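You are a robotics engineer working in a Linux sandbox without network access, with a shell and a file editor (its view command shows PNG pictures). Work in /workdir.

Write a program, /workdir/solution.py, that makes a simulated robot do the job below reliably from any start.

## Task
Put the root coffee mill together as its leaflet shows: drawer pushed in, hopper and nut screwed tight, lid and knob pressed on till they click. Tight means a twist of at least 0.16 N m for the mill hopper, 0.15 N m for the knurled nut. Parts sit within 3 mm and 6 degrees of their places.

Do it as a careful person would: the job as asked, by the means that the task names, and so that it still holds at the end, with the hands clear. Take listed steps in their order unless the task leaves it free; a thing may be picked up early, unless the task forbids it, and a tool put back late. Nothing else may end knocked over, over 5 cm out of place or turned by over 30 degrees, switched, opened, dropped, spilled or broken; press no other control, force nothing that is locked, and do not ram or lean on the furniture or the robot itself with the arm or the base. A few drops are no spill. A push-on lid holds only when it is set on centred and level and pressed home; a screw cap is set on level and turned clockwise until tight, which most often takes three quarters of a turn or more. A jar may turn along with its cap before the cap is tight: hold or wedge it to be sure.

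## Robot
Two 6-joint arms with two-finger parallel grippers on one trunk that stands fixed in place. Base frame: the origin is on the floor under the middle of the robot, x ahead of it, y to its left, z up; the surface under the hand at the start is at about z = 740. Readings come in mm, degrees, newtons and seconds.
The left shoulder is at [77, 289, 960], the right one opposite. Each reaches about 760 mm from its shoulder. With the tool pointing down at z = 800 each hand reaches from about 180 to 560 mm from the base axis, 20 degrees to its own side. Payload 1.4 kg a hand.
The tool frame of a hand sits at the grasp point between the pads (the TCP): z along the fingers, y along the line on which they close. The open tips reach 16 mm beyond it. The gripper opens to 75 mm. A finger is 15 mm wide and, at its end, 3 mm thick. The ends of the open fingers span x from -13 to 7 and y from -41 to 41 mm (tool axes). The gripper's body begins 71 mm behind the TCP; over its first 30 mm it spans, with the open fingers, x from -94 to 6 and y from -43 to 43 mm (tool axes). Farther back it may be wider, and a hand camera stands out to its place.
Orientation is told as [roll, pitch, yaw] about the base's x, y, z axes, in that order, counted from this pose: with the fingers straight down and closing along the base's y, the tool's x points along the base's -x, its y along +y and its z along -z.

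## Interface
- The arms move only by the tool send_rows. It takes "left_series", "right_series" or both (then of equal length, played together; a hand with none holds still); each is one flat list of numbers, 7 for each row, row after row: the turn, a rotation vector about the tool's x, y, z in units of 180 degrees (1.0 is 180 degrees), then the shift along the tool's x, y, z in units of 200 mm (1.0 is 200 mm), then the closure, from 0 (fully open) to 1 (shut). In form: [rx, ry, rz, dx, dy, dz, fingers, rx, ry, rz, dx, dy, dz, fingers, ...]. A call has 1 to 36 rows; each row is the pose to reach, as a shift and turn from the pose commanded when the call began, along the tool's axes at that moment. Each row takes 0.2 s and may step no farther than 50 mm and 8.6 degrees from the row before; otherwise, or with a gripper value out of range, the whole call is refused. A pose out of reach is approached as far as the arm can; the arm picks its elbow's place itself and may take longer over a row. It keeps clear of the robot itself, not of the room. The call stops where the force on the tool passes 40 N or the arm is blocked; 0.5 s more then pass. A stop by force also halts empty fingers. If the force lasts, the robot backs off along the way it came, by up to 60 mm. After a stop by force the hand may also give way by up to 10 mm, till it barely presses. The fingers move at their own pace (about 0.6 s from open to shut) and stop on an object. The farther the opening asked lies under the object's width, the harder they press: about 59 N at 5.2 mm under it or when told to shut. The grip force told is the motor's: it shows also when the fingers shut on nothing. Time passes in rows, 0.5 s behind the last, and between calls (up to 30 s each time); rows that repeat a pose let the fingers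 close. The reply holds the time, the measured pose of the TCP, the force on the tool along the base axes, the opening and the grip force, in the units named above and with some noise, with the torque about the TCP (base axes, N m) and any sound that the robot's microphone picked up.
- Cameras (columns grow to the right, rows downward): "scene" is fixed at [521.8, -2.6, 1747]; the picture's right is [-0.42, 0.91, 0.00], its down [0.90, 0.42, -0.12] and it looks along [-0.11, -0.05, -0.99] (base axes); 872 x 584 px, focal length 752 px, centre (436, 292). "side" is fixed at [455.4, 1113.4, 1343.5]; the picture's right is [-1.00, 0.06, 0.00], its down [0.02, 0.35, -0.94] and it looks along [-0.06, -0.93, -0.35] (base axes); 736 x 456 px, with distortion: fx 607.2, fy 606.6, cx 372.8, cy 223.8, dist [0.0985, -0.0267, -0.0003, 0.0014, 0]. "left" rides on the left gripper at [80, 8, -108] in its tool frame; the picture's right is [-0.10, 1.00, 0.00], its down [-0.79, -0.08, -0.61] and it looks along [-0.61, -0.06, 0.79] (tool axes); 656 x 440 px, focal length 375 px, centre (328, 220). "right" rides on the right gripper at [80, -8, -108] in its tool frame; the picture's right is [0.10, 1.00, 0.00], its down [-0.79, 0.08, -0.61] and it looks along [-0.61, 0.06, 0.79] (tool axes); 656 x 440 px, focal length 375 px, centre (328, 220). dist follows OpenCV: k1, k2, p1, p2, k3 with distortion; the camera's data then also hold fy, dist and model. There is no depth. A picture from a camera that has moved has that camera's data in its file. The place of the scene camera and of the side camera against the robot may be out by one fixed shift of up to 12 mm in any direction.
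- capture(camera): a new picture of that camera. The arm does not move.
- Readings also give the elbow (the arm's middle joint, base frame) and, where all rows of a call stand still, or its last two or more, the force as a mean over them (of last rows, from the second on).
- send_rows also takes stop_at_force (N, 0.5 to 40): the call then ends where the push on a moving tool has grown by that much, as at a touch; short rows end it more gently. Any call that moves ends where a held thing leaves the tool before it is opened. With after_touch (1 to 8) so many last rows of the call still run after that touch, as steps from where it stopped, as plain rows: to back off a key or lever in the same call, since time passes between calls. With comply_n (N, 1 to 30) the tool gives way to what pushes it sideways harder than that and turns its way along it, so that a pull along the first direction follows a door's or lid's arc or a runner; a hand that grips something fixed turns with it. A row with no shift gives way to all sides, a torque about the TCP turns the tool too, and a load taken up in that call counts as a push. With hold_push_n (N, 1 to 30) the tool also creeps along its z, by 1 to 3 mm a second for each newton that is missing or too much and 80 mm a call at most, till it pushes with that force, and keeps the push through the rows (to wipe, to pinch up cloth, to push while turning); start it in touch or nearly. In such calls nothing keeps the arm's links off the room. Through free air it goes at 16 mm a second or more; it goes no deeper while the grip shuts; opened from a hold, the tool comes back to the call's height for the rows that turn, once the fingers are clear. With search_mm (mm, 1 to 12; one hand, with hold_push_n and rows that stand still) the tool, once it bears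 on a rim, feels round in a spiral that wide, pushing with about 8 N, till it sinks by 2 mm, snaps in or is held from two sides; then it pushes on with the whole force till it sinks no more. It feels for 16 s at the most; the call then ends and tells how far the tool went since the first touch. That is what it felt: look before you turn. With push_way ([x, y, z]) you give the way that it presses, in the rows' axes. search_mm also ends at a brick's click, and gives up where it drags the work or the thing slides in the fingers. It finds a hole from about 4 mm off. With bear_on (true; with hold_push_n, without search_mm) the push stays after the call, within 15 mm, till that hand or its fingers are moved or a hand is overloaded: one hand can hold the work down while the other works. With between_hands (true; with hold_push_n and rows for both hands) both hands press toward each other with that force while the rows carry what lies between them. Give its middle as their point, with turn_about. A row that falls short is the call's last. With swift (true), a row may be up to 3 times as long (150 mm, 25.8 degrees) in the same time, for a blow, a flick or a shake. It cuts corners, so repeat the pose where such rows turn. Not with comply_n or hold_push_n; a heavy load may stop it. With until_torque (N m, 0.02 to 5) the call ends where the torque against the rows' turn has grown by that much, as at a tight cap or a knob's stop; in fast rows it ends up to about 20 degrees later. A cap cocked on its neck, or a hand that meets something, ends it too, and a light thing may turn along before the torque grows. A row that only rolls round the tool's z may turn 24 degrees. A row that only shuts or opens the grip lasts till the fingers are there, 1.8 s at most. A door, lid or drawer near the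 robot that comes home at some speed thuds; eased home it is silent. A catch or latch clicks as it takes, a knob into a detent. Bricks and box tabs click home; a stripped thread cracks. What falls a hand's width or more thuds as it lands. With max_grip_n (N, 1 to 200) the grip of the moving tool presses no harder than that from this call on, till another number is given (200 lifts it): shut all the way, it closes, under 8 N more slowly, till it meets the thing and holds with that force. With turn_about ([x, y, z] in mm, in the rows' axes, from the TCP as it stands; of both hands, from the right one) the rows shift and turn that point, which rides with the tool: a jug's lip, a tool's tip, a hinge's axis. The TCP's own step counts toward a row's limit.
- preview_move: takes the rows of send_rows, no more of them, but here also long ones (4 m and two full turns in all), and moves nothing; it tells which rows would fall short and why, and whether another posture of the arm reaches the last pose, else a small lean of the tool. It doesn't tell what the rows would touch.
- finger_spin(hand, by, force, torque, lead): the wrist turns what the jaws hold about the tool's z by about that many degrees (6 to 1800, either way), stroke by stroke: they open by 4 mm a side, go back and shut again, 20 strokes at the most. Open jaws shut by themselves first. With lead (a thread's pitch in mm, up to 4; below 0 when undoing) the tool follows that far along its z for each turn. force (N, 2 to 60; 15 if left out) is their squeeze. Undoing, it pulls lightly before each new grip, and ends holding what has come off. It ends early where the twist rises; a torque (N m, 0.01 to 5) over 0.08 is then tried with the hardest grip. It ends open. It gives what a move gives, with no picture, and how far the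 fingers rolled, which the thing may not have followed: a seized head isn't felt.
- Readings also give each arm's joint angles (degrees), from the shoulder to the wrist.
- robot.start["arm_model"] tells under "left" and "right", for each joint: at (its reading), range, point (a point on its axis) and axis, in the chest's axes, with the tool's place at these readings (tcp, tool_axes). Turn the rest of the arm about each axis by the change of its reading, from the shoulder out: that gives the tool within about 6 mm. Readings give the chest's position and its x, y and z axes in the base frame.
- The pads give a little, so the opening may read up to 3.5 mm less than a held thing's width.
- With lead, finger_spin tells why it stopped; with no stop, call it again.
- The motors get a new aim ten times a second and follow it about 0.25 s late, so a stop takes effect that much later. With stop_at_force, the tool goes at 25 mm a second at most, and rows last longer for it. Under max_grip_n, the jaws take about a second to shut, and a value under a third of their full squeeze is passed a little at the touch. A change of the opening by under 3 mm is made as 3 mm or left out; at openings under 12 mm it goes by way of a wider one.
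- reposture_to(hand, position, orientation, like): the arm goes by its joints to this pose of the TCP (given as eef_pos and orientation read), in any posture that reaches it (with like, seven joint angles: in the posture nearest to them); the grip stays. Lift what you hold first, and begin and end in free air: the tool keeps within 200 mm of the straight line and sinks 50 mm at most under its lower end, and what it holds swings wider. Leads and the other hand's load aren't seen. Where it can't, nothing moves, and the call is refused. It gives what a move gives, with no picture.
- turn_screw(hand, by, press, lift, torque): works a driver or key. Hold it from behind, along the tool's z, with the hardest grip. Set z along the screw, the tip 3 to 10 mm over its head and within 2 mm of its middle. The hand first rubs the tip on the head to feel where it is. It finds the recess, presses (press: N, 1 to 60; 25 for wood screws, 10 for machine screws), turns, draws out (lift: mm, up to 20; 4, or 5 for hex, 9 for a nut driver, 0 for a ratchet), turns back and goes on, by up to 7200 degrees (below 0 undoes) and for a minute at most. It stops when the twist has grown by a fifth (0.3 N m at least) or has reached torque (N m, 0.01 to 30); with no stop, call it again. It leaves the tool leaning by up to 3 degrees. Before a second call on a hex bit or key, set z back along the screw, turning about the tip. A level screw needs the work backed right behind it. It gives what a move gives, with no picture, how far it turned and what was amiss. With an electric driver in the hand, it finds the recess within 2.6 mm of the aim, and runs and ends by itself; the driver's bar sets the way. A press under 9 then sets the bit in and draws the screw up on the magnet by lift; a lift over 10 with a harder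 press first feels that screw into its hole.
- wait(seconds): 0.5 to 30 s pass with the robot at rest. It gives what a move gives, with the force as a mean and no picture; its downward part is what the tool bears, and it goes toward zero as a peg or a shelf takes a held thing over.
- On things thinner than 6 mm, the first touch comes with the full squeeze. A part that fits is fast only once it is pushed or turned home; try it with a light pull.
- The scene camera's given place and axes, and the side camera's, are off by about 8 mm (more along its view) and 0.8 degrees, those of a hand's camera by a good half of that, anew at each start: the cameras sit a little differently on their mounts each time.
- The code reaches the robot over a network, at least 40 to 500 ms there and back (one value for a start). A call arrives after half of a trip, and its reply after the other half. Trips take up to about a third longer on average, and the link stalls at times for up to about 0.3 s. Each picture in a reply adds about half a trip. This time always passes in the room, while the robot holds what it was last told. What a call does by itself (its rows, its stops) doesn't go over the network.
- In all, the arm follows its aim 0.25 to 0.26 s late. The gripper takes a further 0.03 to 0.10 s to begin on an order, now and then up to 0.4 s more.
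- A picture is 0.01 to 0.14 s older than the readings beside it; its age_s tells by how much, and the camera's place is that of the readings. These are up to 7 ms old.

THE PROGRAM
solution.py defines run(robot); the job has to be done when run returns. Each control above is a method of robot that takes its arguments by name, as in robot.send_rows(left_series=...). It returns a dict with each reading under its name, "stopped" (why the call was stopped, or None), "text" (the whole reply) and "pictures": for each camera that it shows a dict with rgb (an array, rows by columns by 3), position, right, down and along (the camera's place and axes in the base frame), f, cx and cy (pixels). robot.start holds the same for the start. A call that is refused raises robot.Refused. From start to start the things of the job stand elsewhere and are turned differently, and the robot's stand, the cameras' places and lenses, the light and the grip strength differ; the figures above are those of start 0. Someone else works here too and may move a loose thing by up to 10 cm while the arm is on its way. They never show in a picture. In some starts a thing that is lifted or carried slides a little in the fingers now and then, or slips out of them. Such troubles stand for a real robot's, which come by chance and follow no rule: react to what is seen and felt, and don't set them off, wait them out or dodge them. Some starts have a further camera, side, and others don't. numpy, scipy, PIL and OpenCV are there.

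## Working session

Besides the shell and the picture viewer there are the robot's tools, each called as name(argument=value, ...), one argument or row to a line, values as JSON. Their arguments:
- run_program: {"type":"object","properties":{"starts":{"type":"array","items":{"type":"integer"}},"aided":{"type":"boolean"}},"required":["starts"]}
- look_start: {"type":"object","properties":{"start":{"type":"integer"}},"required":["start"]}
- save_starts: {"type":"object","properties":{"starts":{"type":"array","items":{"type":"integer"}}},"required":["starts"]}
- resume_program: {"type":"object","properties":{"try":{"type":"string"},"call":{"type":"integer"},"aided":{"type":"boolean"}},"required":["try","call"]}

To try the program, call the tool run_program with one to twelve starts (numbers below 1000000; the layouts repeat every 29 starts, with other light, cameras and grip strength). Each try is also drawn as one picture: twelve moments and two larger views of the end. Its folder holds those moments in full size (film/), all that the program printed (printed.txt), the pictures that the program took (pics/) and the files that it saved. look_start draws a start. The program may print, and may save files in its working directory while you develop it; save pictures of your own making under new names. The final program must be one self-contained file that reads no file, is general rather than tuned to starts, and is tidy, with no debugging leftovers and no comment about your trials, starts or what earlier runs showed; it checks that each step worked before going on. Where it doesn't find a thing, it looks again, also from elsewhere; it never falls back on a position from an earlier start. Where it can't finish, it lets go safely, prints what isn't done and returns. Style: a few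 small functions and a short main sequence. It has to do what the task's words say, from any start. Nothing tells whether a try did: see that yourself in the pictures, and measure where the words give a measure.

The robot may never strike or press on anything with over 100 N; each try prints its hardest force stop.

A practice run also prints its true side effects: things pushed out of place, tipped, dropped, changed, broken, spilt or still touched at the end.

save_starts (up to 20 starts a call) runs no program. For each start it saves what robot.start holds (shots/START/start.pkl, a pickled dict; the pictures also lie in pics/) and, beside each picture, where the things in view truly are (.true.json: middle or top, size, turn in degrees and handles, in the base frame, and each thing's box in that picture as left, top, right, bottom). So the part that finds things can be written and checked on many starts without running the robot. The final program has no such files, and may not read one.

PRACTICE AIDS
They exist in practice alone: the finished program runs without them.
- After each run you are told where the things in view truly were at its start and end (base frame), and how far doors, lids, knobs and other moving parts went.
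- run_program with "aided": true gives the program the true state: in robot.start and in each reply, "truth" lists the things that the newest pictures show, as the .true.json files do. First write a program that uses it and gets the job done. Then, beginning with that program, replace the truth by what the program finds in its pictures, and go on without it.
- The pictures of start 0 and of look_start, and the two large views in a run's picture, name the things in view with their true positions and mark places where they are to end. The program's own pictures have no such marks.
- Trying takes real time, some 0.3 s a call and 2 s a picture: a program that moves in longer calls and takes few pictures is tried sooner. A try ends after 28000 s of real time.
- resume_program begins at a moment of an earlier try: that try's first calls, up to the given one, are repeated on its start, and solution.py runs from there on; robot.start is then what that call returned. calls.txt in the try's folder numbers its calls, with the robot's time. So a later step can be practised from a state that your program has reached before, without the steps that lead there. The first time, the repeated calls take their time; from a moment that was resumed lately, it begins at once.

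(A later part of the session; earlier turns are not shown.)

```bash
cd /workdir; cat src/4_arm.py src/5_bench.py
```

```text
# ---------------------------------------------------------------- the arms

ROW_LIMIT = np.array([45.0, 8.0])
STIFFNESS = np.array([80, 80, 80, 10, 10, 10.0])    # N m per radian
# How far the arm may be from its readings: six joint offsets and the shift of its base.
ERROR_SPREAD = np.array([2, 2, 2, 2, 2, 2, 15, 15, 3.0])


def jacobian(function, x):
    """How a pose follows the entries of x, in base axes."""
    return difference(function(x + 1e-3 * np.eye(len(x))), function(x)).T / 1e-3


def step_sizes(poses):
    """Length and turn of each step of a path."""
    steps = to_vector(inv(poses[:-1]) @ poses[1:])
    return np.c_[norm(steps[:, :3], axis=1), norm(steps[:, 3:], axis=1)]


def sag(q):
    """How far the command has to lie beyond the joints to hold them at these angles."""
    upper_arm, hand = np.sin(np.radians([q[..., 1], q[..., 1:4].sum(-1)]))[..., None]
    return upper_arm * (0, -0.66, 0, 0, 0, 0) + hand * (0, 0, 0, -0.5, 0, 0) + (0, 0.15, -0.25, 0.15, 0, 0)


def resample(path, marks, places):
    return np.stack([np.interp(places, marks, joint) for joint in path.T], -1)


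class Arm:
    """An arm with its readings, the estimate of its errors, and moves that make up for its friction."""

    def __init__(self, robot, side):
        self.robot, self.side = robot, side
        self.errors, self.doubt = np.zeros(len(ERROR_SPREAD)), np.diag(ERROR_SPREAD ** 2)
        self.closure, self.mount, self.clicks = 0.0, MOUNT[side], 0
        self.read(robot.start)
        self.seen_at = self.command = self.q
        self.command_doubt, self.cut_short, self.mishaps = 0.1, None, []
        self.other, self.caution = None, np.zeros(6)

    def read(self, reply):
        side = self.side
        sign = 1 if side == 'right' else -1
        q = np.delete(reply[side + '_joint angles'], 2) * (sign, 1, 1, 1, -sign, sign) + (0, 0, 0, 0, 90 * sign, 0)
        follow = jacobian(lambda angles: forward(side, angles), q)[:3]
        missing = reply[side + '_eef_pos'] - forward(side, q)[:3, 3]
        self.q = q + follow.T @ np.linalg.solve(follow @ follow.T + np.eye(3), missing)
        self.gap, self.twist, self.reply = reply[side + '_finger_gap'], reply[side + '_ft_torque'][2], reply
        self.clicks += any(sound in str(reply.get('heard')) for sound in ('snap', 'click'))

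    def pose_at(self, q, errors=None):
        """True TCP pose at these joint readings."""
        errors = self.errors if errors is None else errors
        return shift(*errors[..., 6:9].T) @ forward(self.side, q + errors[..., :6])

    def limb_points(self, q):
        q = q + self.errors[:6]
        points = apply(forearm(self.side, q), FOREARM_POINTS), apply(wrist(self.side, q), MOTOR_POINTS)
        return np.concatenate(points, -2) + self.errors[6:9]

    def joints_for(self, poses):
        return inverse(self.side, shift(*-self.errors[6:9]) @ poses) - self.errors[:6]

    @property
    def pose(self):
        return self.pose_at(self.q)

    @property
    def rest(self):
        """The command that keeps the arm where it is."""
        return self.q + sag(self.q)

    @property
    def limits(self):
        """The range of the readings. A joint that truly lies beyond its reading meets its stop earlier."""
        beyond = 1.7 * self.errors[:6]
        return JOINT_LOW + np.maximum(-beyond, 0) + self.caution, JOINT_HIGH - np.maximum(beyond, 0) - self.caution

    def room_to_limits(self, q):
        low, high = self.limits
        return np.minimum(q - low, high - q).min(-1)

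    def play(self, aims, **options):
        """Commands joint angles, one row each unless they lie too far apart. Tells why if the call is cut short."""
        aims = np.vstack([self.command, aims])
        marks = np.r_[0, np.cumsum(np.ceil((step_sizes(forward(self.side, aims)) / ROW_LIMIT).max(1) + 1e-6))]
        poses = forward(self.side, resample(aims, marks, np.arange(marks[-1] + 1)))
        self.command = aims[-1]
        for begin in range(0, len(poses) - 1, 36):
            moves = to_vector(inv(poses[begin]) @ poses[begin + 1:begin + 37])
            rows = np.c_[moves[:, 3:] / 180, moves[:, :3] / 200, np.full(len(moves), self.closure)]
            reply = self.robot.send_rows(**{self.side + '_series': rows.ravel().tolist()}, **options)
            self.read(reply)
            self.other.read(reply)
            if reply['stopped'] or 'out of reach' in reply['text']:
                for arm in (self, self.other) if reply['stopped'] else (self,):
                    arm.command, arm.command_doubt = arm.rest, 4.0
                self.caution[3:] = min(self.caution[3] + 3 * ('at its end' in reply['text']), 12)
                self.cut_short = reply['stopped'] or 'out of reach'
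                return self.cut_short
        return None

    def tremor(self, rows):
        """A fading to and fro of the command, about as wide as the joints' friction, which keeps them from sticking."""
        reach = norm(self.pose[:2, 3] - SHOULDER[self.side][:2])
        fading = np.interp(np.arange(rows), (rows - 13, rows - 2, rows - 1), (1.3, 0.9, 0))
        signs = (-1.0) ** (np.arange(rows)[::-1] + 1 >> 1)
        return np.outer(fading * signs, (0.35, 0.5 + 0.0021 * reach, -0.95, 0.85, 0.75, 0.55))

    def follow(self, path, speed=30.0, free=True):
        """Follows joint angles at so many mm a row. A move that ends free shows where the command truly is."""
        if self.cut_short and not self.play(self.command + self.tremor(10)):
            self.command, self.cut_short = self.rest, None
        path = np.vstack([self.command, path + sag(np.array(path))])
        path = resample(path, np.arange(len(path)), np.linspace(0, len(path) - 1, 4 * len(path) - 3))
        marks = np.r_[0, np.cumsum((step_sizes(forward(self.side, path)) / (speed, speed / 4.5)).max(1) + 1e-6)]
        count = int(marks[-1]) + 2
        pace = np.r_[np.minimum(np.minimum(np.arange(count), np.arange(count)[::-1]) + 1, 3), np.zeros(12)]
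        aims = resample(path, marks, marks[-1] * np.cumsum(pace) / pace.sum())
        rows = len(aims) if speed < 15 else 13
        aims[-rows:] += self.tremor(rows)
        if self.play(aims):
            raise Trouble(f'the {self.side} arm did not arrive: {self.cut_short}')
        self.command_doubt += 0.03 ** 2 + (0.005 * abs(path[-1] - path[0]).max()) ** 2
        if free:
            miss = self.rest - self.command
            self.command_doubt += 0.3 * max(np.mean(miss ** 2) - 0.3 ** 2, 0)
            share = self.command_doubt / (self.command_doubt + 0.3 ** 2)
            self.command, self.command_doubt = self.command + share * miss, (1 - share) * self.command_doubt

    def move(self, goal, point=np.eye(4), speed=8.0, free=True):
        """Moves a frame on the tool straight to a goal."""
        start = self.pose @ point
        way = to_vector(inv(start) @ goal)
        poses = np.array([start @ from_vector(way * share) for share in np.linspace(0.2, 1, 5)])
        path = self.joints_for(poses @ inv(point))
        if self.room_to_limits(path[-1]) < -3:
            raise Trouble(f'a pose is out of reach of the {self.side} arm')
        self.follow(path, speed, free)

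    def trunk_overlap(self, pose):
        """How far a TCP pose lies within the zone before the robot's shelf from which it cannot rise straight."""
        return max(230 - pose[0, 3] + self.errors[6], 0) * (pose[2, 3] < 920 and abs(pose[1, 3]) < 450)

    def raised(self, pose, heights, elbow=38):
        """Joint angles with a pose lifted by these heights: off the trunk, and drawn in where the elbow gets too straight."""
        outward, heights = pose[:2, 3] - SHOULDER[self.side][:2], np.array(heights)[:, None]
        pull = -np.outer(outward / norm(outward), np.arange(0, 300, 2))
        push = np.clip(0.7 * heights, 0, self.trunk_overlap(pose))
        q = self.joints_for(shift(pull[0] + push, pull[1], heights) @ pose)
        elbow = max(min(self.joints_for(pose)[2] - 0.1, elbow), JOINT_LOW[2] + 3)
        return np.clip(q[np.arange(len(q)), (q[..., 2] >= elbow).argmax(1)], *self.limits)

    def lift(self, height, over=None):
        """Rises slowly to a height over a pose, by default the present one."""
        over = self.pose if over is None else over
        self.follow(self.raised(over, np.linspace((self.pose - over)[2, 3], height, 6)[1:], 0), speed=8)

    def is_at(self, goal, within, point=np.eye(4)):
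        """Whether a frame on the tool is at a goal: sideways, in height and in angle."""
        error = difference(goal, self.pose @ point)
        return norm(error[:2]) < within[0] and abs(error[2]) < within[1] and norm(error[3:]) < within[2]

    def settle(self, goal, within):
        """Moves to a goal till the hand is there. One that stays too high rests on something, and must not bear down."""
        too_high = 0
        for count, slack in enumerate((1, 1, 1, 1, 1.6, 1.6)):
            if self.is_at(goal, slack * np.array(within)):
                return
            self.move(goal)
            too_high += max((self.pose - goal)[2, 3], 0)
            if count and not self.is_at(goal, (8, 12 if too_high < 19 else 3.5, 6)):
                self.command_doubt = 4.0
                raise Trouble(f'the {self.side} hand is held up')

    def preload(self, force, point=np.eye(4)):
        """How far the command must lie beyond the joints for a frame on the tool to push with a force."""
        levers = jacobian(lambda q: self.pose_at(q) @ point, self.q)[:3] * np.degrees(1e-3)
        return np.degrees(force @ levers / STIFFNESS)

    def lean(self, force, point):
        """Pushes with a frame on the tool, trembling so that it does not stick."""
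        if self.play(self.rest + self.preload(force, point) + self.tremor(12)):
            raise Trouble(f'the {self.side} arm was stopped: {self.cut_short}')

    def relax(self):
        """Takes the strain out of a hand that is in touch."""
        self.play(np.linspace(self.command, self.rest, 4)[1:])

    def set_gap(self, gap, **options):
        self.closure = float(np.clip(1 - gap / 75, 0, 1))
        self.play([self.command] * 2, **options)

    def reluctance(self, poses):
        """A cost for TCP poses that are like those at which something went wrong."""
        return sum(4 * np.exp(-((poses - pose)[..., :3, :] ** 2).sum(-2) @ (12, 12, 12, 60.0 ** -2))
                   for pose in self.mishaps)

    def look(self):
        """A picture of the hand camera, placed by the present estimate."""
        view = HandView(self.robot.capture(camera=self.side)['pictures'][self.side], self.mount, self.gap)
        view.pose = self.pose @ self.mount
        return view

    def calibrate_camera(self):
        """Finds how the camera sits on the hand from the outline of the fingers."""
        view = View(self.robot.capture(camera=self.side)['pictures'][self.side], MOUNT[self.side])
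        edges = np.vstack([line(a, b) for finger in fingers(self.gap) for a, b in zip(finger[:5], finger[1:6])])
        found = fit(view, edges, np.eye(4), spread(4.5, 3, 5.5, 0.25, 0.25, 0.25))
        self.mount = inv(found.pose) @ MOUNT[self.side]
        return found.support

    def appearance(self, pose):
        """How a thing at this pose seems to move with each of the arm's errors."""
        moved = self.pose @ inv(self.pose_at(self.q, self.errors + 1e-3 * np.eye(len(self.errors)))) @ pose
        return to_vector(inv(pose) @ moved).T / 1e-3

    def doubt_of(self, pose):
        follow = self.appearance(pose)
        return follow @ self.doubt @ follow.T

    def observe(self, view, shape, pose, freedom, others=(), guess=None, least=0.3):
        """Fits a thing that is at this pose but for its freedom, and corrects the errors, the view and that pose.

        Returns None if the picture does not confirm the thing.
        """
        travelled, self.seen_at = min(abs(self.q - self.seen_at).max(), 60), self.q
        self.doubt[:6, :6] += np.eye(6) * (0.07 ** 2 + (0.01 * travelled) ** 2)
        found = fit(view, shape, pose if guess is None else guess, self.doubt_of(pose) + freedom, others)
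        if found.support < least:
            return None
        in_tool, start, offset = inv(self.pose) @ found.pose, self.errors, np.zeros(6)
        noise = inv(found.certainty / 3 + 1e-4 * np.eye(6))
        for _ in range(3):
            follow, now = self.appearance(pose), pose @ from_vector(offset)
            gain = inv(follow @ self.doubt @ follow.T + freedom + noise)
            miss = to_vector(inv(now) @ self.pose @ in_tool) + follow @ (self.errors - start) + offset
            self.errors, offset = start + self.doubt @ follow.T @ gain @ miss, freedom @ gain @ miss
        self.doubt -= self.doubt @ follow.T @ gain @ follow @ self.doubt
        view.pose = self.pose @ self.mount
        return pose @ from_vector(offset)


# ---------------------------------------------------------------- what is where

KEYED = ('drawer', 'crank')    # the other parts are round
PERIOD = {'drawer': 360, 'crank': 360, 'spindle': 90}    # the spindle stands in a square block
MILL_FROM_ABOVE = BODY[:1] + LUGS + BODY[1:]
MILL_BLOCK = [BODY[0], Box('wood', (-50, 50), (-50, 50), (0, 80)), BODY[-1], *LUGS]
CRANK_WALL = [Box('iron', (10, 74), (-6.2, 6.2), (-153, 1)), *SHAPES['crank']]
STANDING, IN_BLOCK = {**SHAPES, 'spindle': BLOCK + [Round('steel', (30, 105), (5, 4))]}, shift(z=2)
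# How parts can come to lie, as (roll, dip).
STANCES = {'drawer': [(0, 0), (90, 0), (180, 0), (-90, 0), (0, -90)], 'crank': [(0, 0), (90, 0), (180, 13), (-90, 0)],
           'spindle': [(0, 0), (0, 95), (0, 78)], 'spacer': [(0, 0), (0, 90)],
           'burr': [(0, 0), (0, 90), (0, 180)], 'hopper': [(0, 0), (0, 90), (0, 180)]}
# Where the parts belong, in the mill's frame.
HOMES = {'drawer': shift(19, 0, 11.2), 'spindle': shift(z=64.2), 'burr': shift(z=80), 'hopper': shift(z=80),
         'lid': shift(z=125), 'spacer': shift(z=142.7), 'crank': upright(0, 0, 152.8, 90), 'nut': shift(z=161),
         'knob': shift(0, PIN, 160.5)}


def yaws(period=360, step=15):
    return spin('z', np.arange(0, period or 1, step))


def stances(name):
    """All ways in which a part can lie on the table."""
    turns = []
    for roll, dip in STANCES.get(name, [(0, dip) for dip in range(0, 181, 30)]):
        count = 18 if name in KEYED or name == 'spindle' and dip else max(1, round(14 * np.sin(np.radians(dip))))
        turns.append(yaws(360, 360 / count) @ spin('x', roll) @ spin('y', dip))
    return np.concatenate(turns)


def tumbling(name, pose, place, turn):
    """Freedom of a part that may tip over on the table, in its own axes."""
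    follow = np.eye(6)
    follow[:3] = np.c_[pose[:3, :3].T, -np.radians(np.cross(np.eye(3), middle_of(SHAPES[name]))).T]
    return follow @ spread(place, place, place / 3, turn, turn, turn if name in KEYED else 0.01) @ follow.T


def on_table(name, pose, place, turn):
    """Freedom of a part on the table."""
    if stands(pose):
        return spread(place, place, 0.2, 0.1, 0.1, turn if name in PERIOD else 0.01)
    return tumbling(name, pose, place, turn)


def centre(name, pose):
    return apply(pose, [middle_of(SHAPES[name])])[0]


def table_room(poses, hand):
    """Spare room under the hand at these TCP poses; the fingertips may touch the table."""
    local, needed = hand
    return (poses[..., 2, :3] @ local.T + poses[..., 2, 3:] - TABLE - needed)[..., local[:, 2] < 0].min(-1)


def teeth(view, pose, others):
    """Evidence that the burr's teeth show at the top of this pose and not at its bottom, from -2 to 2."""
    evidence, angle = 0, np.linspace(0, 2 * np.pi, 144, endpoint=False)
    for sign, z in ((1, 15.6), (-1, 0)):
        rings = np.array([apply(pose, circle(radius, z, count=144)[:, :3]) for radius in (13, 14, 15)])
        facing = sign * pose[:3, 2] @ (view.pose[:3, 3] - pose[:3, 3]) / norm(view.pose[:3, 3] - pose[:3, 3])
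        if facing > 0.25 and (view.sees(rings[1]) & ~hidden(rings[1], view.pose[:3, 3], others)).mean() > 0.5:
            light = np.log(view.sample(view.rgb.mean(2), view.pixels(rings)) + 10)
            ripple = abs(light @ np.exp(1j * TEETH * angle)).max() / 72
            evidence += sign * np.clip(ripple / 0.14 - 1, -1, 1)
    return evidence


def rank(name, view, options, others, turn, touched):
    """Fits a part on the table from each (score, pose, ...); gives (score, pose, support), best first.

    A part that the hands have not touched most likely stands.
    """
    shape, ranked = SHAPES[name], []
    for score, pose, *_ in options:
        found = fit(view, shape, likeness(view, shape, pose, 14)[1], tumbling(name, pose, 3, turn), others)
        middle = centre(name, found.pose)
        level = centre(name, resting(shape, middle, found.pose))[2]
        pose = resting(shape, view.on_level(view.pixels(middle[None]), level)[0], found.pose)
        score += (found.support - 0.22) * found.count * (1 if not stands(pose) else 1.1 if touched else 2.5)
        score += 40 * teeth(view, found.pose, others) if name == 'burr' else 0
        ranked.append((score, pose, found.support))
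    return sorted(ranked, key=first, reverse=True)


def likely_stances(name, view, place):
    """(score, pose) for the ways in which a part may lie at a place: those that match its colours, and the level ones."""
    shape = SHAPES[name]
    matches = sorted((likeness(view, shape, pose, 10) for pose in resting(shape, place, stances(name))), key=first)
    return [(0, pose) for k, (_, pose) in enumerate(matches[::-1]) if k < 24 or name not in KEYED and abs(pose[2, 2]) > 0.99]


def holds_spindle(view, block):
    freedom = spread(0.7, 0.7, 0.5, 0.7, 0.7, 0.1)
    return fit(view, SHAPES['spindle'], block @ IN_BLOCK, freedom, [(BLOCK, block)]).support > 0.22


def find_mill(views):
    """Its drawer side is the one toward the robot."""
    for view in views:
        for score, mill in search(view, MILL_FROM_ABOVE, (480, 0), 560, yaws(180))[:1]:
            if score > 0.3:
                return mill if mill[:2, 0] @ mill[:2, 3] < 0 else mill @ spin('z', 180)
    raise Trouble('the mill was not found')


def find_leaflet(view, mill):
    """The big bright sheet that leans back behind the mill."""
    light = cv2.GaussianBlur(np.log(view.rgb.mean(2) + 6), (0, 0), 1)
    bright = (light > np.median(light[view.colours()['table'] > 0.8]) + 0.35).astype(np.float32)
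    bright = cv2.GaussianBlur(bright, (0, 0), 3) - 0.4
    sheet = np.array([(0, y, z) for y in range(-200, 201, 25) for z in range(10, 320, 30)])
    border = np.array([(0, y, -14) for y in range(-200, 201, 10)]
                      + [(0, y, z) for y in (-224, 224) for z in range(10, 320, 15)])
    best = mill @ shift(-200)
    for step, count in ((20, 12), (5, 3)):
        offsets = step * np.arange(-count, count + 1)
        x, y, yaw = (grid.ravel() for grid in np.meshgrid(offsets, offsets, step * np.arange(-4, 5) / 4))
        poses = best @ shift(x, y) @ spin('z', yaw)
        inside, outside = (view.sample(bright, view.pixels(apply(poses @ LEAFLET_LEAN, points))).mean(1)
                           for points in (sheet, border))
        best = poses[np.argmax(inside - 0.5 * outside)]
    return best @ LEAFLET_LEAN


class Bench:
    """Poses of the mill, of its parts and of what stands around them. Doubtful parts have to be sought."""

    def __init__(self, overview, mill):
        self.overview, self.mill, self.leaflet, self.trunk = overview, mill, find_leaflet(overview, mill), TRUNK_POSE
        self.loose, self.fitted, self.block, self.guard = {}, {}, None, None
        self.doubtful, self.touched = set(SHAPES), set()
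        self.survey(SHAPES)
        self.still = cv2.dilate(self.claimed(overview), np.ones((15, 15))) == 0    # pixels that never showed a part

    def put(self, name, pose):
        """Notes a part on the table; a standing spindle is in its block."""
        self.loose[name] = upright(*pose[:2, 3], yaw=yaw_of(pose)) if stands(pose) else pose
        if name == 'spindle' and stands(pose):
            self.block, self.loose[name] = self.loose[name], self.loose[name] @ IN_BLOCK
        self.doubtful.discard(name)

    def stayed(self, name, before):
        """Whether a loose part still has about this pose. One that has moved may also have tipped over."""
        moved = difference(self.loose[name], before)
        if norm(moved[:3]) > 12 and name != 'spindle':
            self.doubtful.add(name)
        return norm(moved[:3]) <= 12 and abs(wrap(moved[5], PERIOD.get(name, 360))) < 15

    def home(self, name):
        """Where a part belongs now: the crank follows the spindle's square, and the knob the crank's pin."""
        home = self.mill @ HOMES[name]
        if name == 'crank' and 'spindle' in self.fitted:
            return upright(*home[:3, 3], yaw_of(self.fitted['spindle']))
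        if name == 'knob' and 'crank' in self.fitted:
            return upright(*apply(self.fitted['crank'], [(PIN, 0, 22)])[0, :2], home[2, 3])
        return home

    def things(self, without=()):
        """(shape, pose) of everything that is known, by name."""
        things = {name: (SHAPES[name], pose) for name, pose in {**self.loose, **self.fitted}.items()}
        things.update(mill=(BODY + LUGS, self.mill), leaflet=(LEAFLET, self.leaflet), trunk=(TRUNK, self.trunk))
        if self.block is not None:
            things['block'] = BLOCK, self.block
        if self.guard is not None:
            things['guard'] = SHUT_HAND, self.guard.pose
        return {name: thing for name, thing in things.items() if name not in without}

    def assembly(self, names):
        """The mill with these fitted parts as one shape."""
        return BODY + [Placed(SHAPES[name], inv(self.mill) @ self.fitted[name]) for name in names]

    def about_axis(self, angle):
        """A turn about the spindle."""
        return self.mill @ spin('z', angle) @ inv(self.mill)

    def distances(self, points, without=()):
        """Each thing's name with how far the points are from it; what lies under an overhang counts as solid."""
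        flat = points.reshape(-1, 3)
        for name, (shape, pose) in self.things(without).items():
            shape = MILL_BLOCK if name == 'mill' else CRANK_WALL if name == 'crank' and name in self.fitted else shape
            corners = apply(pose, corners_of(shape))
            near = np.flatnonzero(flat[:, 2] < corners[:, 2].max() + 44)
            near = near[((flat[near] > corners.min(0) - 44) & (flat[near] < corners.max(0) + 44)).all(1)]
            local, distance = apply(inv(pose), flat[near]), np.full(len(flat), 60.0)
            distance[near] = np.min([distance[near]] + [solid.distance(local) for solid in shape], 0)
            yield name, distance.reshape(points.shape[:-1])

    def room(self, poses, hand, without=()):
        """Spare room between the hand at these TCP poses and each thing."""
        room = {name: (distance - hand[1]).min(-1) for name, distance in self.distances(apply(poses, hand[0]), without)}
        return {**room, 'table': table_room(poses, hand)}

    def bare_spots(self):
        """Places on the table, the radius that is bare at each, and how far each is from its edge or foreign things."""
        view, steps = self.overview, np.arange(-400, 401, 4.0)
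        grid = np.dstack([*np.meshgrid(self.mill[0, 3] + steps, self.mill[1, 3] + steps), np.full((201, 201), TABLE)])
        table = view.colours()['table'] > 0.4

        def radius(image, speck):
            area = view.sample(image.astype(np.uint8), view.pixels(grid))
            area = np.pad(cv2.morphologyEx(area, cv2.MORPH_CLOSE, np.ones((speck, speck))), 1)
            return 4 * cv2.distanceTransform(area, cv2.DIST_L2, 3)[1:-1:6, 1:-1:6].ravel()

        return grid[::6, ::6].reshape(-1, 3), radius(table, 3), radius(table | ~self.still, 7)

    def claimed(self, view, without=()):
        """The pixels of the things whose place is sure."""
        image = np.zeros_like(view.blind)
        for shape, pose in self.things([*without, *self.doubtful, 'trunk', 'leaflet']).values():
            paint(view, shape, pose, image)
        return image

    def standing(self, view, name, near, radius):
        """Scores and poses of a doubtful part as it may stand in a view."""
        claimed = self.claimed(view, ['block'] * (name == 'spindle'))
        return search(view, STANDING[name], near, radius, yaws(PERIOD.get(name)), claimed)

    def survey(self, names):
        """Looks for these doubtful parts standing on the table; the likeliest finds claim their pixels first."""
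        view = self.overview
        claimed = self.claimed(view, ['block'] * ('spindle' in names))
        finds = [(*find, name) for name in names for find in self.standing(view, name, self.mill[:2, 3], 440)]
        for score, pose, name in sorted(finds, key=first, reverse=True):
            drawn = silhouette(view, STANDING[name], pose)
            if score > 0.45 and name in self.doubtful and (claimed[drawn] > 0).mean() < 0.4:
                claimed |= drawn
                self.put(name, pose)

    def update(self, view):
        """Takes in a new scene picture, and looks anew for the parts whose pixels have changed."""
        changed, self.overview = view.changes(self.overview), view
        self.still &= cv2.dilate(cv2.erode(changed.astype(np.uint8), np.ones((3, 3))), np.ones((13, 13))) == 0
        drawn = {name: silhouette(view, SHAPES[name], pose) for name, pose in self.loose.items()}
        moved = {name: pose for name, pose in self.loose.items()
                 if name not in self.doubtful and changed[drawn[name]].sum() > 0.2 * drawn[name].sum()}
        self.doubtful.update(moved)
        self.survey([name for name in moved if stands(moved[name])])
        for name, before in moved.items():
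            self.stayed(name, before)

    def is_free(self, places):
        """Whether no thing whose place is sure takes up these places."""
        return np.all([distance > (20 if thing == 'trunk' else 0)
                       for thing, distance in self.distances(places, self.doubtful)], 0)

    def is_hidden(self, places):
        """Whether the scene camera has no clear view of these places."""
        view, points = self.overview, (places[:, None] + circle(8, 0, count=4)[:, :3]).reshape(-1, 3)
        things = [*self.things(self.doubtful).values(), (PARKED_ARMS, self.trunk)]
        return (hidden(points, view.pose[:3, 3], things) | ~view.sees(points)).reshape(-1, 4).any(1)

    def has_changed(self, places):
        """Whether the scene camera has ever seen a part or a change at these places."""
        return self.overview.sample(self.still.astype(np.uint8), self.overview.pixels(places), outside=1)[:, 0] == 0

    def sightings(self, view, name, near, radius):
        """Up to two poses in which a view may show a doubtful part. One that never fell may be anywhere, but it stands."""
        touched, found = name in self.touched, {}
        finds = [] if touched else self.standing(view, name, near, radius)
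        if touched or name != 'spindle':
            claimed = self.claimed(view) | (self.still if view is self.overview else 0)
            finds += search(view, SHAPES[name], near, radius, stances(name), claimed)
        for score, pose in sorted(finds, key=first, reverse=True):
            place = centre(name, pose)[None]
            likely = self.is_hidden(place) if touched else stands(pose)
            least = 0.2 if self.has_changed(place) else 0.3 if likely else 0.5 if stands(pose) else 1
            if score > least and self.is_free(place) and all(norm(place - other) > 15 for other in found):
                found[tuple(place[0])] = pose
        return list(found.values())[:2]

    def hiding_places(self, near):
        """Free places around the mill, first those that the scene camera cannot see, and those near a point."""
        steps = np.arange(-320, 321, 20)
        places = apply(self.mill, [(x, y, 8) for x in steps for y in steps if np.hypot(x, y) < 330])
        places = places[self.is_free(places) & (places[:, 0] > 220)]
        return places[np.argsort(norm(places - near, axis=1) - 150 * self.is_hidden(places))]
```

```bash
cd /workdir; cat src/6_plan.py
```

```text
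# ---------------------------------------------------------------- choosing grips and ways

# Leans of the hand as (pitch about its closing line, tilt of that line).
LEANS = np.array([(pitch, 0) for pitch in np.arange(-30, 61, 7.5)])
FINE_LEANS = np.array([(pitch, tilt) for pitch in np.arange(-35, 63, 2.5) for tilt in (-12, 0, 12)])
HOOK_LEANS = np.array([(pitch, tilt) for pitch in np.arange(-30, 63, 2.5) for tilt in range(-36, 37, 12)])
TIPPINGS = np.array([spin('x', roll) @ spin('y', dip) for roll in range(-45, 46, 15) for dip in range(-115, 116, 5)])
RELEASES = (-64, 66, 18), (-54, 60, 9), (-36, 60, 1), (-26, 46, 1), (-16, 36, 1)    # the hand's pitch from, to; fall
TOPPLING = {'lid': 76, 'burr': 52, 'spacer': 52, 'nut': 48, 'drawer': 45, 'hopper': 40}    # tilts from which parts fall upright
CAPS, FIRST_STROKE = ('hopper', 'nut'), 45
DRAWER_GRIP_STOP = shift(29, 0, 1.8)    # this far from its home the fingers have to let the drawer go
ARRIVAL = {'spindle': 100, 'knob': 194}    # heights at which parts arrive over their homes, if not over the spindle
OVER_SPINDLE = 184
FINGERTIP = shift(-8, 0, 13)
IN_THE_WAY, DETOUR = 8.0, 2.5
WARINESS = {'trunk': 12, 'leaflet': -5}    # more or less room than usual


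@dataclass(frozen=True)
class Hold:
    """Where the fingertips take a part: height over its base, width there, place along its x, and headings."""
    tip: float
    width: float
    x: float = 0.0
    headings: tuple = (0,)
    fits: bool = True    # whether the part can be fitted with this hold, or only moved
    cost: float = 0.0
    aside: float = 0.0    # how far one finger sweeps the part to the hand's middle

    @property
    def opening(self):
        return self.width and min(self.width + 14 + 2 * abs(self.aside), 75)

    def tools(self, leans):
        """TCP poses in the part's frame, for each lean toward each heading."""
        pitch, tilt = np.repeat(leans, len(self.headings), 0).T
        tip = self.tip + self.width / 2 * abs(np.sin(np.radians(tilt)))
        corner = np.where(pitch < -10, -8.5, 6), 0, np.where(pitch < -10, 13.5, 16)
        ahead = np.where(pitch < -10, -3, 5 - pitch / 9)
        ahead -= (self.tip < 12) * np.clip(pitch / 5 - 7.5, 0, 2)    # or flat fingers squeeze a low part away
        return (shift(self.x, 0, tip) @ spin('z', np.tile(self.headings, len(leans))) @ shift(y=self.aside)
                @ spin('x', tilt) @ shift(-ahead) @ spin('y', -pitch) @ DOWN @ inv(shift(*corner)))


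HOLDS = {'drawer': [Hold(10, 58, 28.7, (180,)), Hold(10, 58, 28.7, cost=2), Hold(25.5, 6, 28.7, (90, 270)),
                    Hold(18, 4, -47, (90, 270), False), Hold(16, 50, -33, (0, 180), False)],
         'spindle': [Hold(55, 12)],
         'burr': [Hold(7, 38), Hold(2.5, 38, fits=False, cost=-1)],
         'hopper': [Hold(22, 58), Hold(35, 58, fits=False)],
         'lid': [Hold(10.5, 26)],
         'spacer': [Hold(1.5, 22)],
         'crank': [Hold(1, 20, 0, (0, 180)), Hold(9.5, 6, 65.5, (90, 270), False)],
         'nut': [Hold(3.5, 25), Hold(1.5, 25, fits=False, cost=-0.5)],
         'knob': [Hold(11, 24), Hold(7, 24, fits=False, cost=-1)]}
SWEEPS = {'burr': 11, 'lid': 17, 'spacer': 18, 'nut': 18, 'knob': 14}    # for parts in a tight corner
HOOKS = {'burr': 10, 'hopper': 42, 'lid': 14, 'spacer': 5.5}    # heights at which shut fingertips catch in a ring
WAISTS = {'drawer': slice(4), 'spindle': slice(2, 3), 'crank': slice(4, 5)}    # solids to take when they lie


def grips(name, pose, leans):
    """Holds with their TCP poses in the part's frame. A part that lies is taken across its level axes, or a bit askew."""
    if stands(pose):
        sweeps = [replace(HOLDS[name][0], fits=False, cost=9, aside=sign * SWEEPS[name])
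                  for sign in (-1, 1) if name in SWEEPS]
        return [(hold, hold.tools(leans)) for hold in HOLDS[name] + sweeps]
    found, waist = [], SHAPES[name][WAISTS.get(name, slice(None))]
    on_its_head = name not in KEYED and tilt_of(pose) > 165
    for skew, axis in product((0,) if on_its_head else (0, 22, 45, 67, 90), (1, 2)):
        frame = inv(pose) @ upright(*apply(pose, [middle_of(waist)])[0, :2], yaw=bearing(pose[:3, axis]) - 90)
        _, across, up = apply(inv(frame), corners_of(waist)).T
        stout = skew < 30 or np.ptp(apply(inv(frame @ spin('z', skew)), corners_of(waist))[:, 1]) < np.ptp(across) + 7
        if stout and abs(pose[2, axis]) < 0.35 and np.ptp(corners_of(SHAPES[name])[:, axis]) < 62:
            headings = tuple(range(0, 360, 15) if on_its_head else {-skew, skew, 180 - skew, 180 + skew})
            tip = max(up.mean() - 6, up.max() - 25, 1.5)
            hold = Hold(tip, np.ptp(across), 0, headings, name == 'spindle' and not skew, min(skew / 3, 14 + skew / 30))
            found.append((hold, frame @ hold.tools(leans[leans[:, 1] == 0])))
    return found


def twins(name, step=15):
    """The turns that leave a standing part as it was."""
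    return yaws(None if name in KEYED else 360, step)


@dataclass
class Carry:
    """A way to take a part and put it down: the TCP pose in the part's frame, and the part's goal."""
    cost: float = np.inf
    name: str = ''
    arm: Arm = None
    hold: Hold = None
    tool: np.ndarray = None
    goal: np.ndarray = None
    fits: bool = False    # whether the goal is on the mill


@dataclass
class Stroke:
    """A way to turn a cap: the TCP pose in the frame of its home where a stroke begins, and the angle."""
    cost: float
    arm: Arm
    tool: np.ndarray
    angle: float
    stop: np.ndarray = None    # the other hand's TCP pose, if it has to stop the crank


def cheapest(options):
    return min(options, key=lambda option: option.cost, default=Carry())


class Planner:
    """Rates grips and ways by the arms' reach and the room around the hand."""

    def __init__(self, bench, arms):
        self.bench, self.arms = bench, arms

    def nearest_arm(self, place):
        return min(self.arms, key=lambda arm: norm(place[:2] - SHOULDER[arm.side][:2]))

    def room(self, arm, poses, hand, without=()):
        """Spare room between each thing and the hand with its TCP at these poses, and around the arm behind it."""
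        limb = arm.limb_points(arm.joints_for(poses))
        around = np.min([distance.min(-1) for _, distance in self.bench.distances(limb, without)], 0) - LIMB_RADIUS
        return {**self.bench.room(poses, hand, without), 'arm': np.where(around > 10, 60, around)}

    def rate(self, arm, poses, gap, way, without):
        """Cost of TCP poses and of a straight way from them."""
        poses = np.array([shift(*share * np.array(way)) @ poses for share in np.linspace(0, 1, int(norm(way) / 45) + 2)])
        q = arm.joints_for(poses)
        reach, q = arm.room_to_limits(q).min(0), q[0]
        cost = ((q[..., 4] / 70) ** 2 + (q[..., 5] / 110) ** 2 + 4 * np.maximum(1 - reach / 24, 0) ** 2
                + np.maximum(80 - q[..., 2], 0) / 40 + arm.reluctance(poses[0]) + np.where(reach < 3, np.inf, 0))
        for thing, room in self.room(arm, poses[:, reach >= 3], hand_points(gap, arm.mount), without).items():
            room = room.min(0) - WARINESS.get(thing, 0)
            cramped = 2 * np.maximum(1 - room / 8, 0) ** 2
            if thing in self.bench.loose and thing != 'spindle':
                cost[reach >= 3] += np.where(room < 0, IN_THE_WAY, cramped)
            else:
                cramped *= (room < 0) | (thing not in self.bench.fitted)
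                cost[reach >= 3] += np.where(room < -8, np.inf, cramped + 1.5 * np.maximum(-2 - room, 0) ** 2)
        return cost

    def rate_held(self, name, arm, hold, poses, way=(0, 0, 3)):
        """Cost of holding a part with the TCP at these poses; a steep hand sees and works best."""
        pitch, tilt = np.degrees(np.arcsin(np.clip([-poses[..., 2, 0], poses[..., 2, 1]], -1, 1)))
        return self.rate(arm, poses, hold.opening, way, [name]) + (pitch / 35) ** 2 + (pitch < -1) + (tilt / 24) ** 2

    def seats(self, name):
        """Poses in which a part can be fitted, and the way to where it arrives."""
        home = self.bench.home(name)
        if name == 'drawer':
            return (home @ DRAWER_GRIP_STOP)[None], 60 * home[:3, 0]
        way = (ARRIVAL.get(name, OVER_SPINDLE) + TABLE - home[2, 3]) * UP
        return home @ (yaws(360, 90) if name == 'crank' else twins(name)), way

    def rate_seating(self, name, arm, hold, tools):
        """For each grip, the cost of its best seat and that seat. A cap is turned at once."""
        seats, way = self.seats(name)
        cost = self.rate_held(name, arm, hold, seats @ tools[:, None], way)
        cost = np.mean([np.roll(cost, turn, 1) for turn in range(FIRST_STROKE // 15 + 1 if name in CAPS else 1)], 0)
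        return cost.min(1), seats[cost.argmin(1)]

    def seatings(self, name):
        """For each arm and hold that can fit a standing part: the TCP poses in its frame, and their costs."""
        options = [(arm, hold, hold.tools(LEANS)) for arm in self.arms for hold in HOLDS[name] if hold.fits]
        return [(arm, hold, tools, self.rate_seating(name, arm, hold, tools)[0] + hold.cost) for arm, hold, tools in options]

    def after_detour(self, name):
        """About what fitting a part costs if it is first set down at a handy place."""
        return min(cost.min() for *_, cost in self.seatings(name)) + 2 * DETOUR

    def takings(self, name, leans, step=15):
        """For each arm and hold, the TCP poses in the part's frame that can take it, and their costs."""
        pose = self.bench.loose[name]
        turns = twins(name, step) if stands(pose) else np.eye(4)[None]
        way = (22 if name == 'spindle' and stands(pose) else 3) * UP
        least = np.inf
        for (hold, tools), arm in product(grips(name, pose, leans), self.arms):
            if hold.cost > 8 and least < hold.cost + 3:
                break
            cost = np.vstack([self.rate_held(name, arm, hold, pose @ turns @ some[:, None], way)
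                              for some in np.array_split(tools, len(tools) // 20 + 1)])
            cost += hold.cost + 15 * abs((pose @ tools)[:, 2, 1:2])
            order, least = np.argsort(cost.min(1))[:np.isfinite(cost.min(1)).sum()], min(least, cost.min())
            if len(order):
                yield arm, hold, (turns[cost.argmin(1)] @ tools)[order], cost.min(1)[order]

    def least_taking(self, name, loose, fitted, *fineness):
        """The cost of the best grip on a part if the parts stood like this."""
        bench = copy(self.bench)
        bench.loose, bench.fitted = loose, fitted
        return min((cost[0] for *_, cost in Planner(bench, self.arms).takings(name, *fineness)), default=np.inf)

    def direct(self, name):
        """The best carry from the table to the seat."""
        best = Carry()
        for arm, hold, tools, taking in self.takings(name, LEANS):
            if hold.fits:
                seating, seats = self.rate_seating(name, arm, hold, tools)
                k = np.argmin(taking + seating)
                best = cheapest([best, Carry(taking[k] + seating[k], name, arm, hold, tools[k], seats[k], True)])
        return best

    def free_spots(self, name, keep_free):
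        """Bare places on the table for a part, the handiest first, each with a cost for lying near an edge."""
        bench, shape = self.bench, SHAPES[name]
        size = norm(corners_of(shape) - middle_of(shape), axis=1).max()
        spots, bare, inland = bench.bare_spots()
        around = spots[:, None] + circle(size, 5, count=8)[:, :3]
        room = np.min([distance.min(1) for _, distance in bench.distances(around, [name])], 0)
        free = norm(spots[:, None, :2] - keep_free[:, :2], axis=2).min(1, initial=1e3)
        margin = 8 if stands(bench.loose[name]) else 28
        good = (bare > size + margin) & (room > margin + 8) & (free > size + 15)
        spots, risks = spots[good], np.interp(inland[good], (40, 130), (3.5, 0))
        reach = np.min([norm(spots[:, :2] - SHOULDER[arm.side][:2], axis=1) for arm in self.arms], 0)
        order = np.argsort(abs(reach - 380) + 0.5 * norm(spots - bench.loose[name][:3, 3], axis=1) + 20 * risks)
        return [(spots[k], risks[k]) for k in order[::len(order) // 50 + 1]]

    def rate_later(self, name, poses, seatings):
        """Cost of the way to the seat from where a part would stand, turned in each of the yaws."""
        costs = [self.rate_held(name, arm, hold, poses @ tools[cost < 30, None], 3 * UP) + cost[cost < 30, None]
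                 for arm, hold, tools, cost in seatings]
        return np.vstack(costs).min(0 if name in KEYED else None, initial=30)

    def rate_lying(self, name, poses):
        """A guess of the work that is left with a part let go like this: it is best taken leaning toward its foot."""
        hands = shift_by(poses[..., :3, 3]) @ spin('z', bearing(poses[..., :2, 2])) @ spin('y', 30) @ DOWN
        reach, tilt = np.max([arm.room_to_limits(arm.joints_for(hands)) for arm in self.arms], 0), tilt_of(poses)
        lying = (tilt > TOPPLING.get(name, 25)) * (8 + np.clip(6 - reach / 5, 0, 10))
        return lying + np.interp(tilt, (0, 86, 98, 180), (0, 17, 32, 48))

    def tipped(self, name, arm, hold, tools):
        """For each grip, the turns in which the hand can let a part go, as it lies or nearer upright, and how far it falls."""
        pose = self.bench.loose[name]
        if stands(pose):
            return np.tile(np.eye(4), (len(tools), 1, 1, 1)), np.zeros((len(tools), 1))
        turns = TIPPINGS @ (spin('z', 90 - bearing((pose @ tools)[:, :2, 1])) @ pose)[:, None]
        hands = resting(SHAPES[name], (0, 0), turns) @ tools[:, None]
        pitch = np.degrees(np.arctan2(-hands[..., 2, 0], -hands[..., 2, 2]))
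        falls = np.maximum(3 - table_room(hands, hand_points(hold.opening, arm.mount)), 0) * (tilt_of(TIPPINGS) > 1)
        cost = tilt_of(turns) + np.degrees(np.arcsin(abs(TIPPINGS[:, 2, 1]))) / 2 + falls / 2
        picks = [(cost + 999 * ((pitch < low) | (pitch > high) | (falls > most))).argmin(1) for low, high, most in RELEASES]
        picks = np.c_[(np.full(len(tools), tilt_of(TIPPINGS).argmin()), *picks * (name != 'spindle'))]
        return tuple(options[np.arange(len(tools))[:, None], picks] for options in (turns, falls))

    def aside(self, name, keep_free):
        """The best carry to a bare spot, counting the later way from there to the seat."""
        shape, lies, best, takings = SHAPES[name], not stands(self.bench.loose[name]), Carry(), []
        for arm, hold, tools, cost in self.takings(name, FINE_LEANS, 4):
            some = slice(None, None, len(tools) // 16 + 1) if lies else slice(12)
            takings.append((arm, hold, tools[some], cost[some], *self.tipped(name, arm, hold, tools[some])))
        seatings = [] if lies else self.seatings(name)
        for count, (spot, risk) in enumerate(self.free_spots(name, keep_free) if takings else ()):
            later = 0 if lies else self.rate_later(name, resting(shape, spot, yaws()), seatings)
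            for arm, hold, tools, taking, turns, falls in takings:
                goals = shift(z=falls[..., None]) @ resting(shape, spot, yaws() @ turns[:, :, None])
                cost = (taking[:, None, None] + self.rate_held(name, arm, hold, goals @ tools[:, None, None])
                        + DETOUR + risk + later + lies * self.rate_lying(name, goals) + falls[..., None] / 6)
                k = np.unravel_index(cost.argmin(), cost.shape)
                best = cheapest([best, Carry(cost[k], name, arm, hold, tools[k[0]], goals[k])])
            if count > 10 and best.cost < count:
                break
        return cheapest([best, *self.drags(name)]) if best.cost > 35 and name in HOOKS and not lies else best

    def drags(self, name):
        """Ways to draw a ring out of a corner, with the shut fingertips in its hole."""
        bench, pose, hold = self.bench, self.bench.loose[name], Hold(HOOKS[name], 0)
        every = np.vstack(twins(name, 4) @ hold.tools(HOOK_LEANS)[:, None])
        for arm in self.arms:
            cost = np.hstack([self.rate(arm, pose @ some, 0, 3 * UP, [name]) for some in np.array_split(every, 20)])
            tools = every[cost.argsort()[:30]]
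            for way in circle(50, 0, count=16)[:, :3]:
                cost, goal = self.rate(arm, pose @ tools, 0, way, [name]), shift_by(way) @ pose
                swept = apply(shift_by(np.outer((0.5, 1), way)) @ pose, corners_of(SHAPES[name]))
                if cost.min() < 60 and all(room.min() > 2 for _, room in bench.distances(swept, [name])):
                    later = self.least_taking(name, {**bench.loose, name: goal}, bench.fitted, FINE_LEANS, 8)
                    yield Carry(cost.min() + min(later, 40) + 4 * DETOUR, name, arm, hold, tools[cost.argmin()], goal)

    def blockers(self, carry):
        """The loose parts in the way of a carry, and the points near the table that it needs free."""
        bench, hand = self.bench, hand_points(carry.hold.opening, carry.arm.mount)
        way = self.seats(carry.name)[1] if carry.fits else 3 * UP
        poses = np.array([bench.loose[carry.name], carry.goal, shift(*way / 2) @ carry.goal, shift(*way) @ carry.goal])
        room, points = bench.room(poses @ carry.tool, hand), np.vstack(apply(poses @ carry.tool, hand[0]))
        return {thing for thing in bench.loose if room[thing].min() < 0}, points[points[:, 2] < TABLE + 60]

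    def hemmed_in(self, name):
        """Whether a loose part will be hard to take once the mill is built up, and harder than now."""
        bench, earlier = self.bench, list(HOMES)[:min(list(HOMES).index(name), 6)]
        later = {name: bench.loose[name]}, {thing: bench.home(thing) for thing in earlier}
        now = {thing: bench.loose[thing] for thing in (name, 'spindle')}, bench.fitted
        if name == 'spindle' or name in bench.doubtful or self.least_taking(name, *later, LEANS) < 7:
            return False
        later, now = (self.least_taking(name, *parts, FINE_LEANS, 4) for parts in (later, now))
        return later > max(now + 1, 7)

    def next_carry(self, name):
        """What to move next so that a part gets to its seat: the part itself, or what is in its way."""
        bench, keep_free = self.bench, np.zeros((0, 3))
        if name == 'drawer':
            keep_free = apply(bench.mill, [(x, y, 12) for x in range(55, 170, 10) for y in range(-30, 31, 10)])
        in_front = {thing for thing, room in bench.distances(keep_free) if thing in bench.loose and (room < 8).any()}
        early = next(filter(self.hemmed_in, list(bench.loose)), None) if name == 'spindle' else None
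        carry, waiting = self.aside(early, keep_free) if early else self.direct(name), [early or name]
        if carry.cost > self.after_detour(name) and not early and not (name == 'spindle' and stands(bench.loose[name])):
            carry = cheapest([carry, self.aside(name, keep_free)])
        while carry.cost < np.inf:
            blockers, points = self.blockers(carry)
            blockers = (blockers | (in_front if carry.fits else set())) - {'spindle', *waiting}
            if not blockers:
                return carry
            waiting.append(min(blockers))
            keep_free = np.vstack([keep_free, points])
            carry = self.aside(waiting[-1], keep_free)
        raise Trouble(f'there is no way to take the {waiting[-1]}')

    def regrip(self, name):
        """The best way to take hold of a part again that sits on the mill."""
        pose = self.bench.fitted[name]
        goals, hold = upright(*pose[:3, 3], yaw_of(pose)) @ twins(name), HOLDS[name][0]
        tools, options = hold.tools(LEANS), []
        for arm in self.arms:
            cost = self.rate_held(name, arm, hold, goals @ tools[:, None], 25 * UP)
            tool, goal = np.unravel_index(cost.argmin(), cost.shape)
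            options.append(Carry(cost.min(), name, arm, hold, tools[tool], goals[goal], True))
        if cheapest(options).cost == np.inf:
            raise Trouble(f'there is no way to take the {name} again')
        return cheapest(options)

    def drawer_push(self):
        """The arm and the TCP pose with which open fingers touch the shut drawer: its front, or sideways its knob."""
        mill = self.bench.mill
        pitch, turn = (grid.ravel() for grid in np.meshgrid(range(30, 61, 5), (0, -15, 15)))
        tools, extra = [upright(50.5, 0, 30, 180 + turn) @ spin('y', -pitch) @ DOWN @ inv(FINGERTIP)], [abs(turn) / 5]
        for sign in (-1, 1):
            pitch = np.arange(0, 41, 5)
            hand = spin('z', 90 * sign) @ spin('y', -pitch) @ DOWN @ shift(5, -20.5 * sign, -1)
            tools.append(shift(67.5, 0, 29) @ spin('y', 13) @ hand)
            extra.append(2 + pitch / 20)
        tools, extra = mill @ np.vstack(tools), np.hstack(extra)
        cost = np.array([self.rate(arm, tools, 30, 45 * mill[:3, 0], ['drawer']) + extra for arm in self.arms])
        if cost.min() == np.inf:
            raise Trouble('there is no way to push the drawer')
        arm, tool = np.unravel_index(cost.argmin(), cost.shape)
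        return self.arms[arm], tools[tool]

    def rate_turning(self, name):
        """TCP poses in the frame of a cap's home by lean and heading, and their cost for each arm."""
        hold = HOLDS[name][0]
        tools = yaws() @ hold.tools(LEANS[LEANS[:, 0] >= 0])[:, None]
        poses = self.bench.home(name) @ tools
        return tools, np.array([self.rate_held(name, arm, hold, poses, 20 * UP) for arm in self.arms])

    def widest_stroke(self, tools, cost, stop=None):
        steps = np.arange(2, 9)
        along = np.array([np.roll(cost, step, -1) for step in range(steps[-1] + 1)])
        total = np.array([(along[:step + 1].mean(0) + along[:step + 1].max(0)) / 2 + 30 / step for step in steps])
        step, arm, lean, heading = np.unravel_index(total.argmin(), total.shape)
        return Stroke(total.min(), self.arms[arm], tools[lean, heading], 15 * steps[step], stop)

    def stroke(self, name):
        stroke = self.widest_stroke(*self.rate_turning(name))
        if stroke.cost == np.inf:
            raise Trouble(f'there is no way to turn the {name}')
        return stroke

    def crank_stop(self):
        """A stroke for the nut with the other hand's shut fingers in the crank's way, but not in the camera's."""
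        bench, (tools, turning) = self.bench, self.rate_turning('nut')
        place, turn, pitch = (grid.ravel() for grid in np.meshgrid(range(0, 360, 12), (-25, 0, 25), (60, 72, 84)))
        places = upright(*bench.fitted['crank'][:3, 3], yaw_of(bench.fitted['crank']) + place)
        stops = [places @ upright(60, aside, 13, 180 + turn) @ spin('y', -pitch) @ DOWN for aside in (10, -20)]
        costs = np.array([self.rate(arm, stops[0], 0, 30 * UP, ['crank']) + abs(turn) / 15 for arm in self.arms])
        costs[:, abs(wrap(place + 9)) < 30] = np.inf
        points, needed = hand_points(HOLDS['nut'][0].opening, self.arms[0].mount)
        sight = line(points[-1], (0, 0, 10), 20)[:, :3]
        points, needed = apply(bench.home('nut') @ tools, np.vstack([points, sight])), np.r_[needed, 0 * sight[:, 0]]
        best = Stroke(np.inf, None, None, 0)
        for other, stop in np.argwhere(costs < 7):
            local = np.vstack([apply(inv(poses[stop]), points.reshape(-1, 3)) for poses in stops])
            distance = np.min([solid.distance(local) for solid in SHUT_HAND], 0).reshape(2, *points.shape[:3])
            room = (distance - needed).min((0, 3))
            cost = turning + costs[other, stop] + np.where(room < 8, np.inf, 4 * np.maximum(1 - room / 26, 0))
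            cost[other] = np.inf
            best = cheapest([best, self.widest_stroke(tools, cost, stops[0][stop])])
        if best.cost == np.inf:
            raise Trouble('there is no way to hold the crank')
        return best

    def handy_crank_direction(self):
        """The direction of the crank, from the leaflet's, in which the knob is best pressed on."""
        bench, crank, costs = self.bench, self.bench.fitted['crank'], {}
        for angle in range(-180, 180, 15):
            bench.fitted['crank'] = bench.about_axis(angle) @ bench.mill @ HOMES['crank']
            costs[angle] = min(self.direct('knob').cost, self.after_detour('knob')) + abs(angle) / 150
        bench.fitted['crank'] = crank
        return min(costs, key=costs.get)

    def headroom(self, arm, pose, least):
        """How high the hand has to be over a pose to stay well clear of the mill from there on up."""
        heights, bench = least + np.arange(0, 120, 10), self.bench
        room = bench.room(shift(z=heights) @ pose, hand_points(arm.gap, arm.mount))
        cramped = np.min([room[thing] for thing in ('mill', *bench.fitted)], 0) < 12
        return heights[cramped].max(initial=least - 10) + 10

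    def route(self, arm, goal, load):
        """Joint path up, across and down to a pose, as low as leaves room for an arm that trails below it."""
        hand, ends, best = hand_points(arm.gap, arm.mount, load), (arm.pose, goal), (-np.inf, None)
        for level, elbow in product(max(end[2, 3] for end in ends) + np.arange(0, 281, 20), (38, 0)):
            up, down = (arm.raised(end, np.linspace(0, level - end[2, 3], 6), elbow) for end in ends)
            path = np.vstack([up[1:-1], np.linspace(up[-1], down[-1], 30), down[-2::-1]])
            poses = arm.pose_at(np.vstack([arm.q, path]))
            gone = np.r_[0, np.cumsum(step_sizes(poses) @ (1, 2))]
            ramps = 0.12 * np.array([gone, gone[-1] - gone])
            poses[5:-5, 2, 3] -= np.minimum(ramps.min(0), 18)[5:-5]
            room = np.min([*self.room(arm, poses, hand).values(), apply(poses, hand[0])[..., 2].min(1) - TABLE - 20], 0)
            wanted = np.minimum((room[[0, -1], None] + ramps).min(0), 18)
            best = max(best, ((room - wanted).min(), path), key=first)
            if best[0] > -2:
                break
        return best[1]

    def stopovers(self, arm, goal, load):
        """Low poses on the way to a goal, before and behind the mill, so that a load is high up only near it."""
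        poses = arm.pose_at(np.linspace(arm.q, arm.joints_for(goal), 30))
        poses = shift(z=TABLE + 50 - apply(poses, load)[..., 2].min(1)) @ poses
        room = self.room(arm, poses, hand_points(arm.gap, arm.mount, load))
        at_mill = np.min([room[thing] for thing in ('mill', *self.bench.fitted)], 0) < 35
        free = (np.min([*room.values()], 0) > 22) & (arm.room_to_limits(arm.joints_for(poses)) > 5)
        stops = []
        for way in (slice(None), slice(None, None, -1)) if at_mill.any() else ():
            low = poses[way][free[way] & (np.cumsum(at_mill[way]) == 0)]
            stops += [pose for pose in low[-1:] if norm((pose - poses[way][0])[:2, 3]) > 50]
        return stops

    def viewpoint(self, arm, target, distance, without=(), side=0):
        """The steepest pose from which the hand camera has a free view of a point, turned by about side."""
        heading = bearing(target - SHOULDER[arm.side])
        turn, pitch, far = (grid.ravel() for grid in np.meshgrid(range(-60, 61, 15), range(-20, 60, 5), (1, 1.3, 1.6)))
        poses = spin('z', heading + turn) @ spin('y', -pitch) @ DOWN
        aimed = apply(poses @ arm.mount, far[:, None, None] * distance * np.array([0, -0.2, 1]))[:, 0]
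        poses = shift_by(target - aimed) @ poses
        room = np.min([*self.room(arm, poses, hand_points(arm.gap, arm.mount)).values()], 0)
        q = arm.joints_for(poses)
        good = (room > 22) & (arm.room_to_limits(q) > 5) & (poses[:, 2, 3] > TABLE + 70)
        cost = abs(pitch) / 30 + abs(turn - side) / 30 + 2 * far + np.maximum(50 - q[:, 2], 0) / 15
        wary = 22 + 1.5 * np.sqrt(np.trace(arm.doubt_of(shift_by(target))[:3, :3]))
        cost += arm.reluctance(poses) + 10 * np.maximum(1 - room / wary, 0)
        around = target + circle(15, 0, count=8)[:, :3]
        covered = [hidden(around, eye, self.bench.things(without).values()).mean()
                   for eye in (poses[good] @ arm.mount)[:, :3, 3]]
        if not covered:
            raise OutOfReach(f'the {arm.side} hand cannot look there')
        return poses[good][np.argmin(cost[good] + 8 * np.array(covered))]
```

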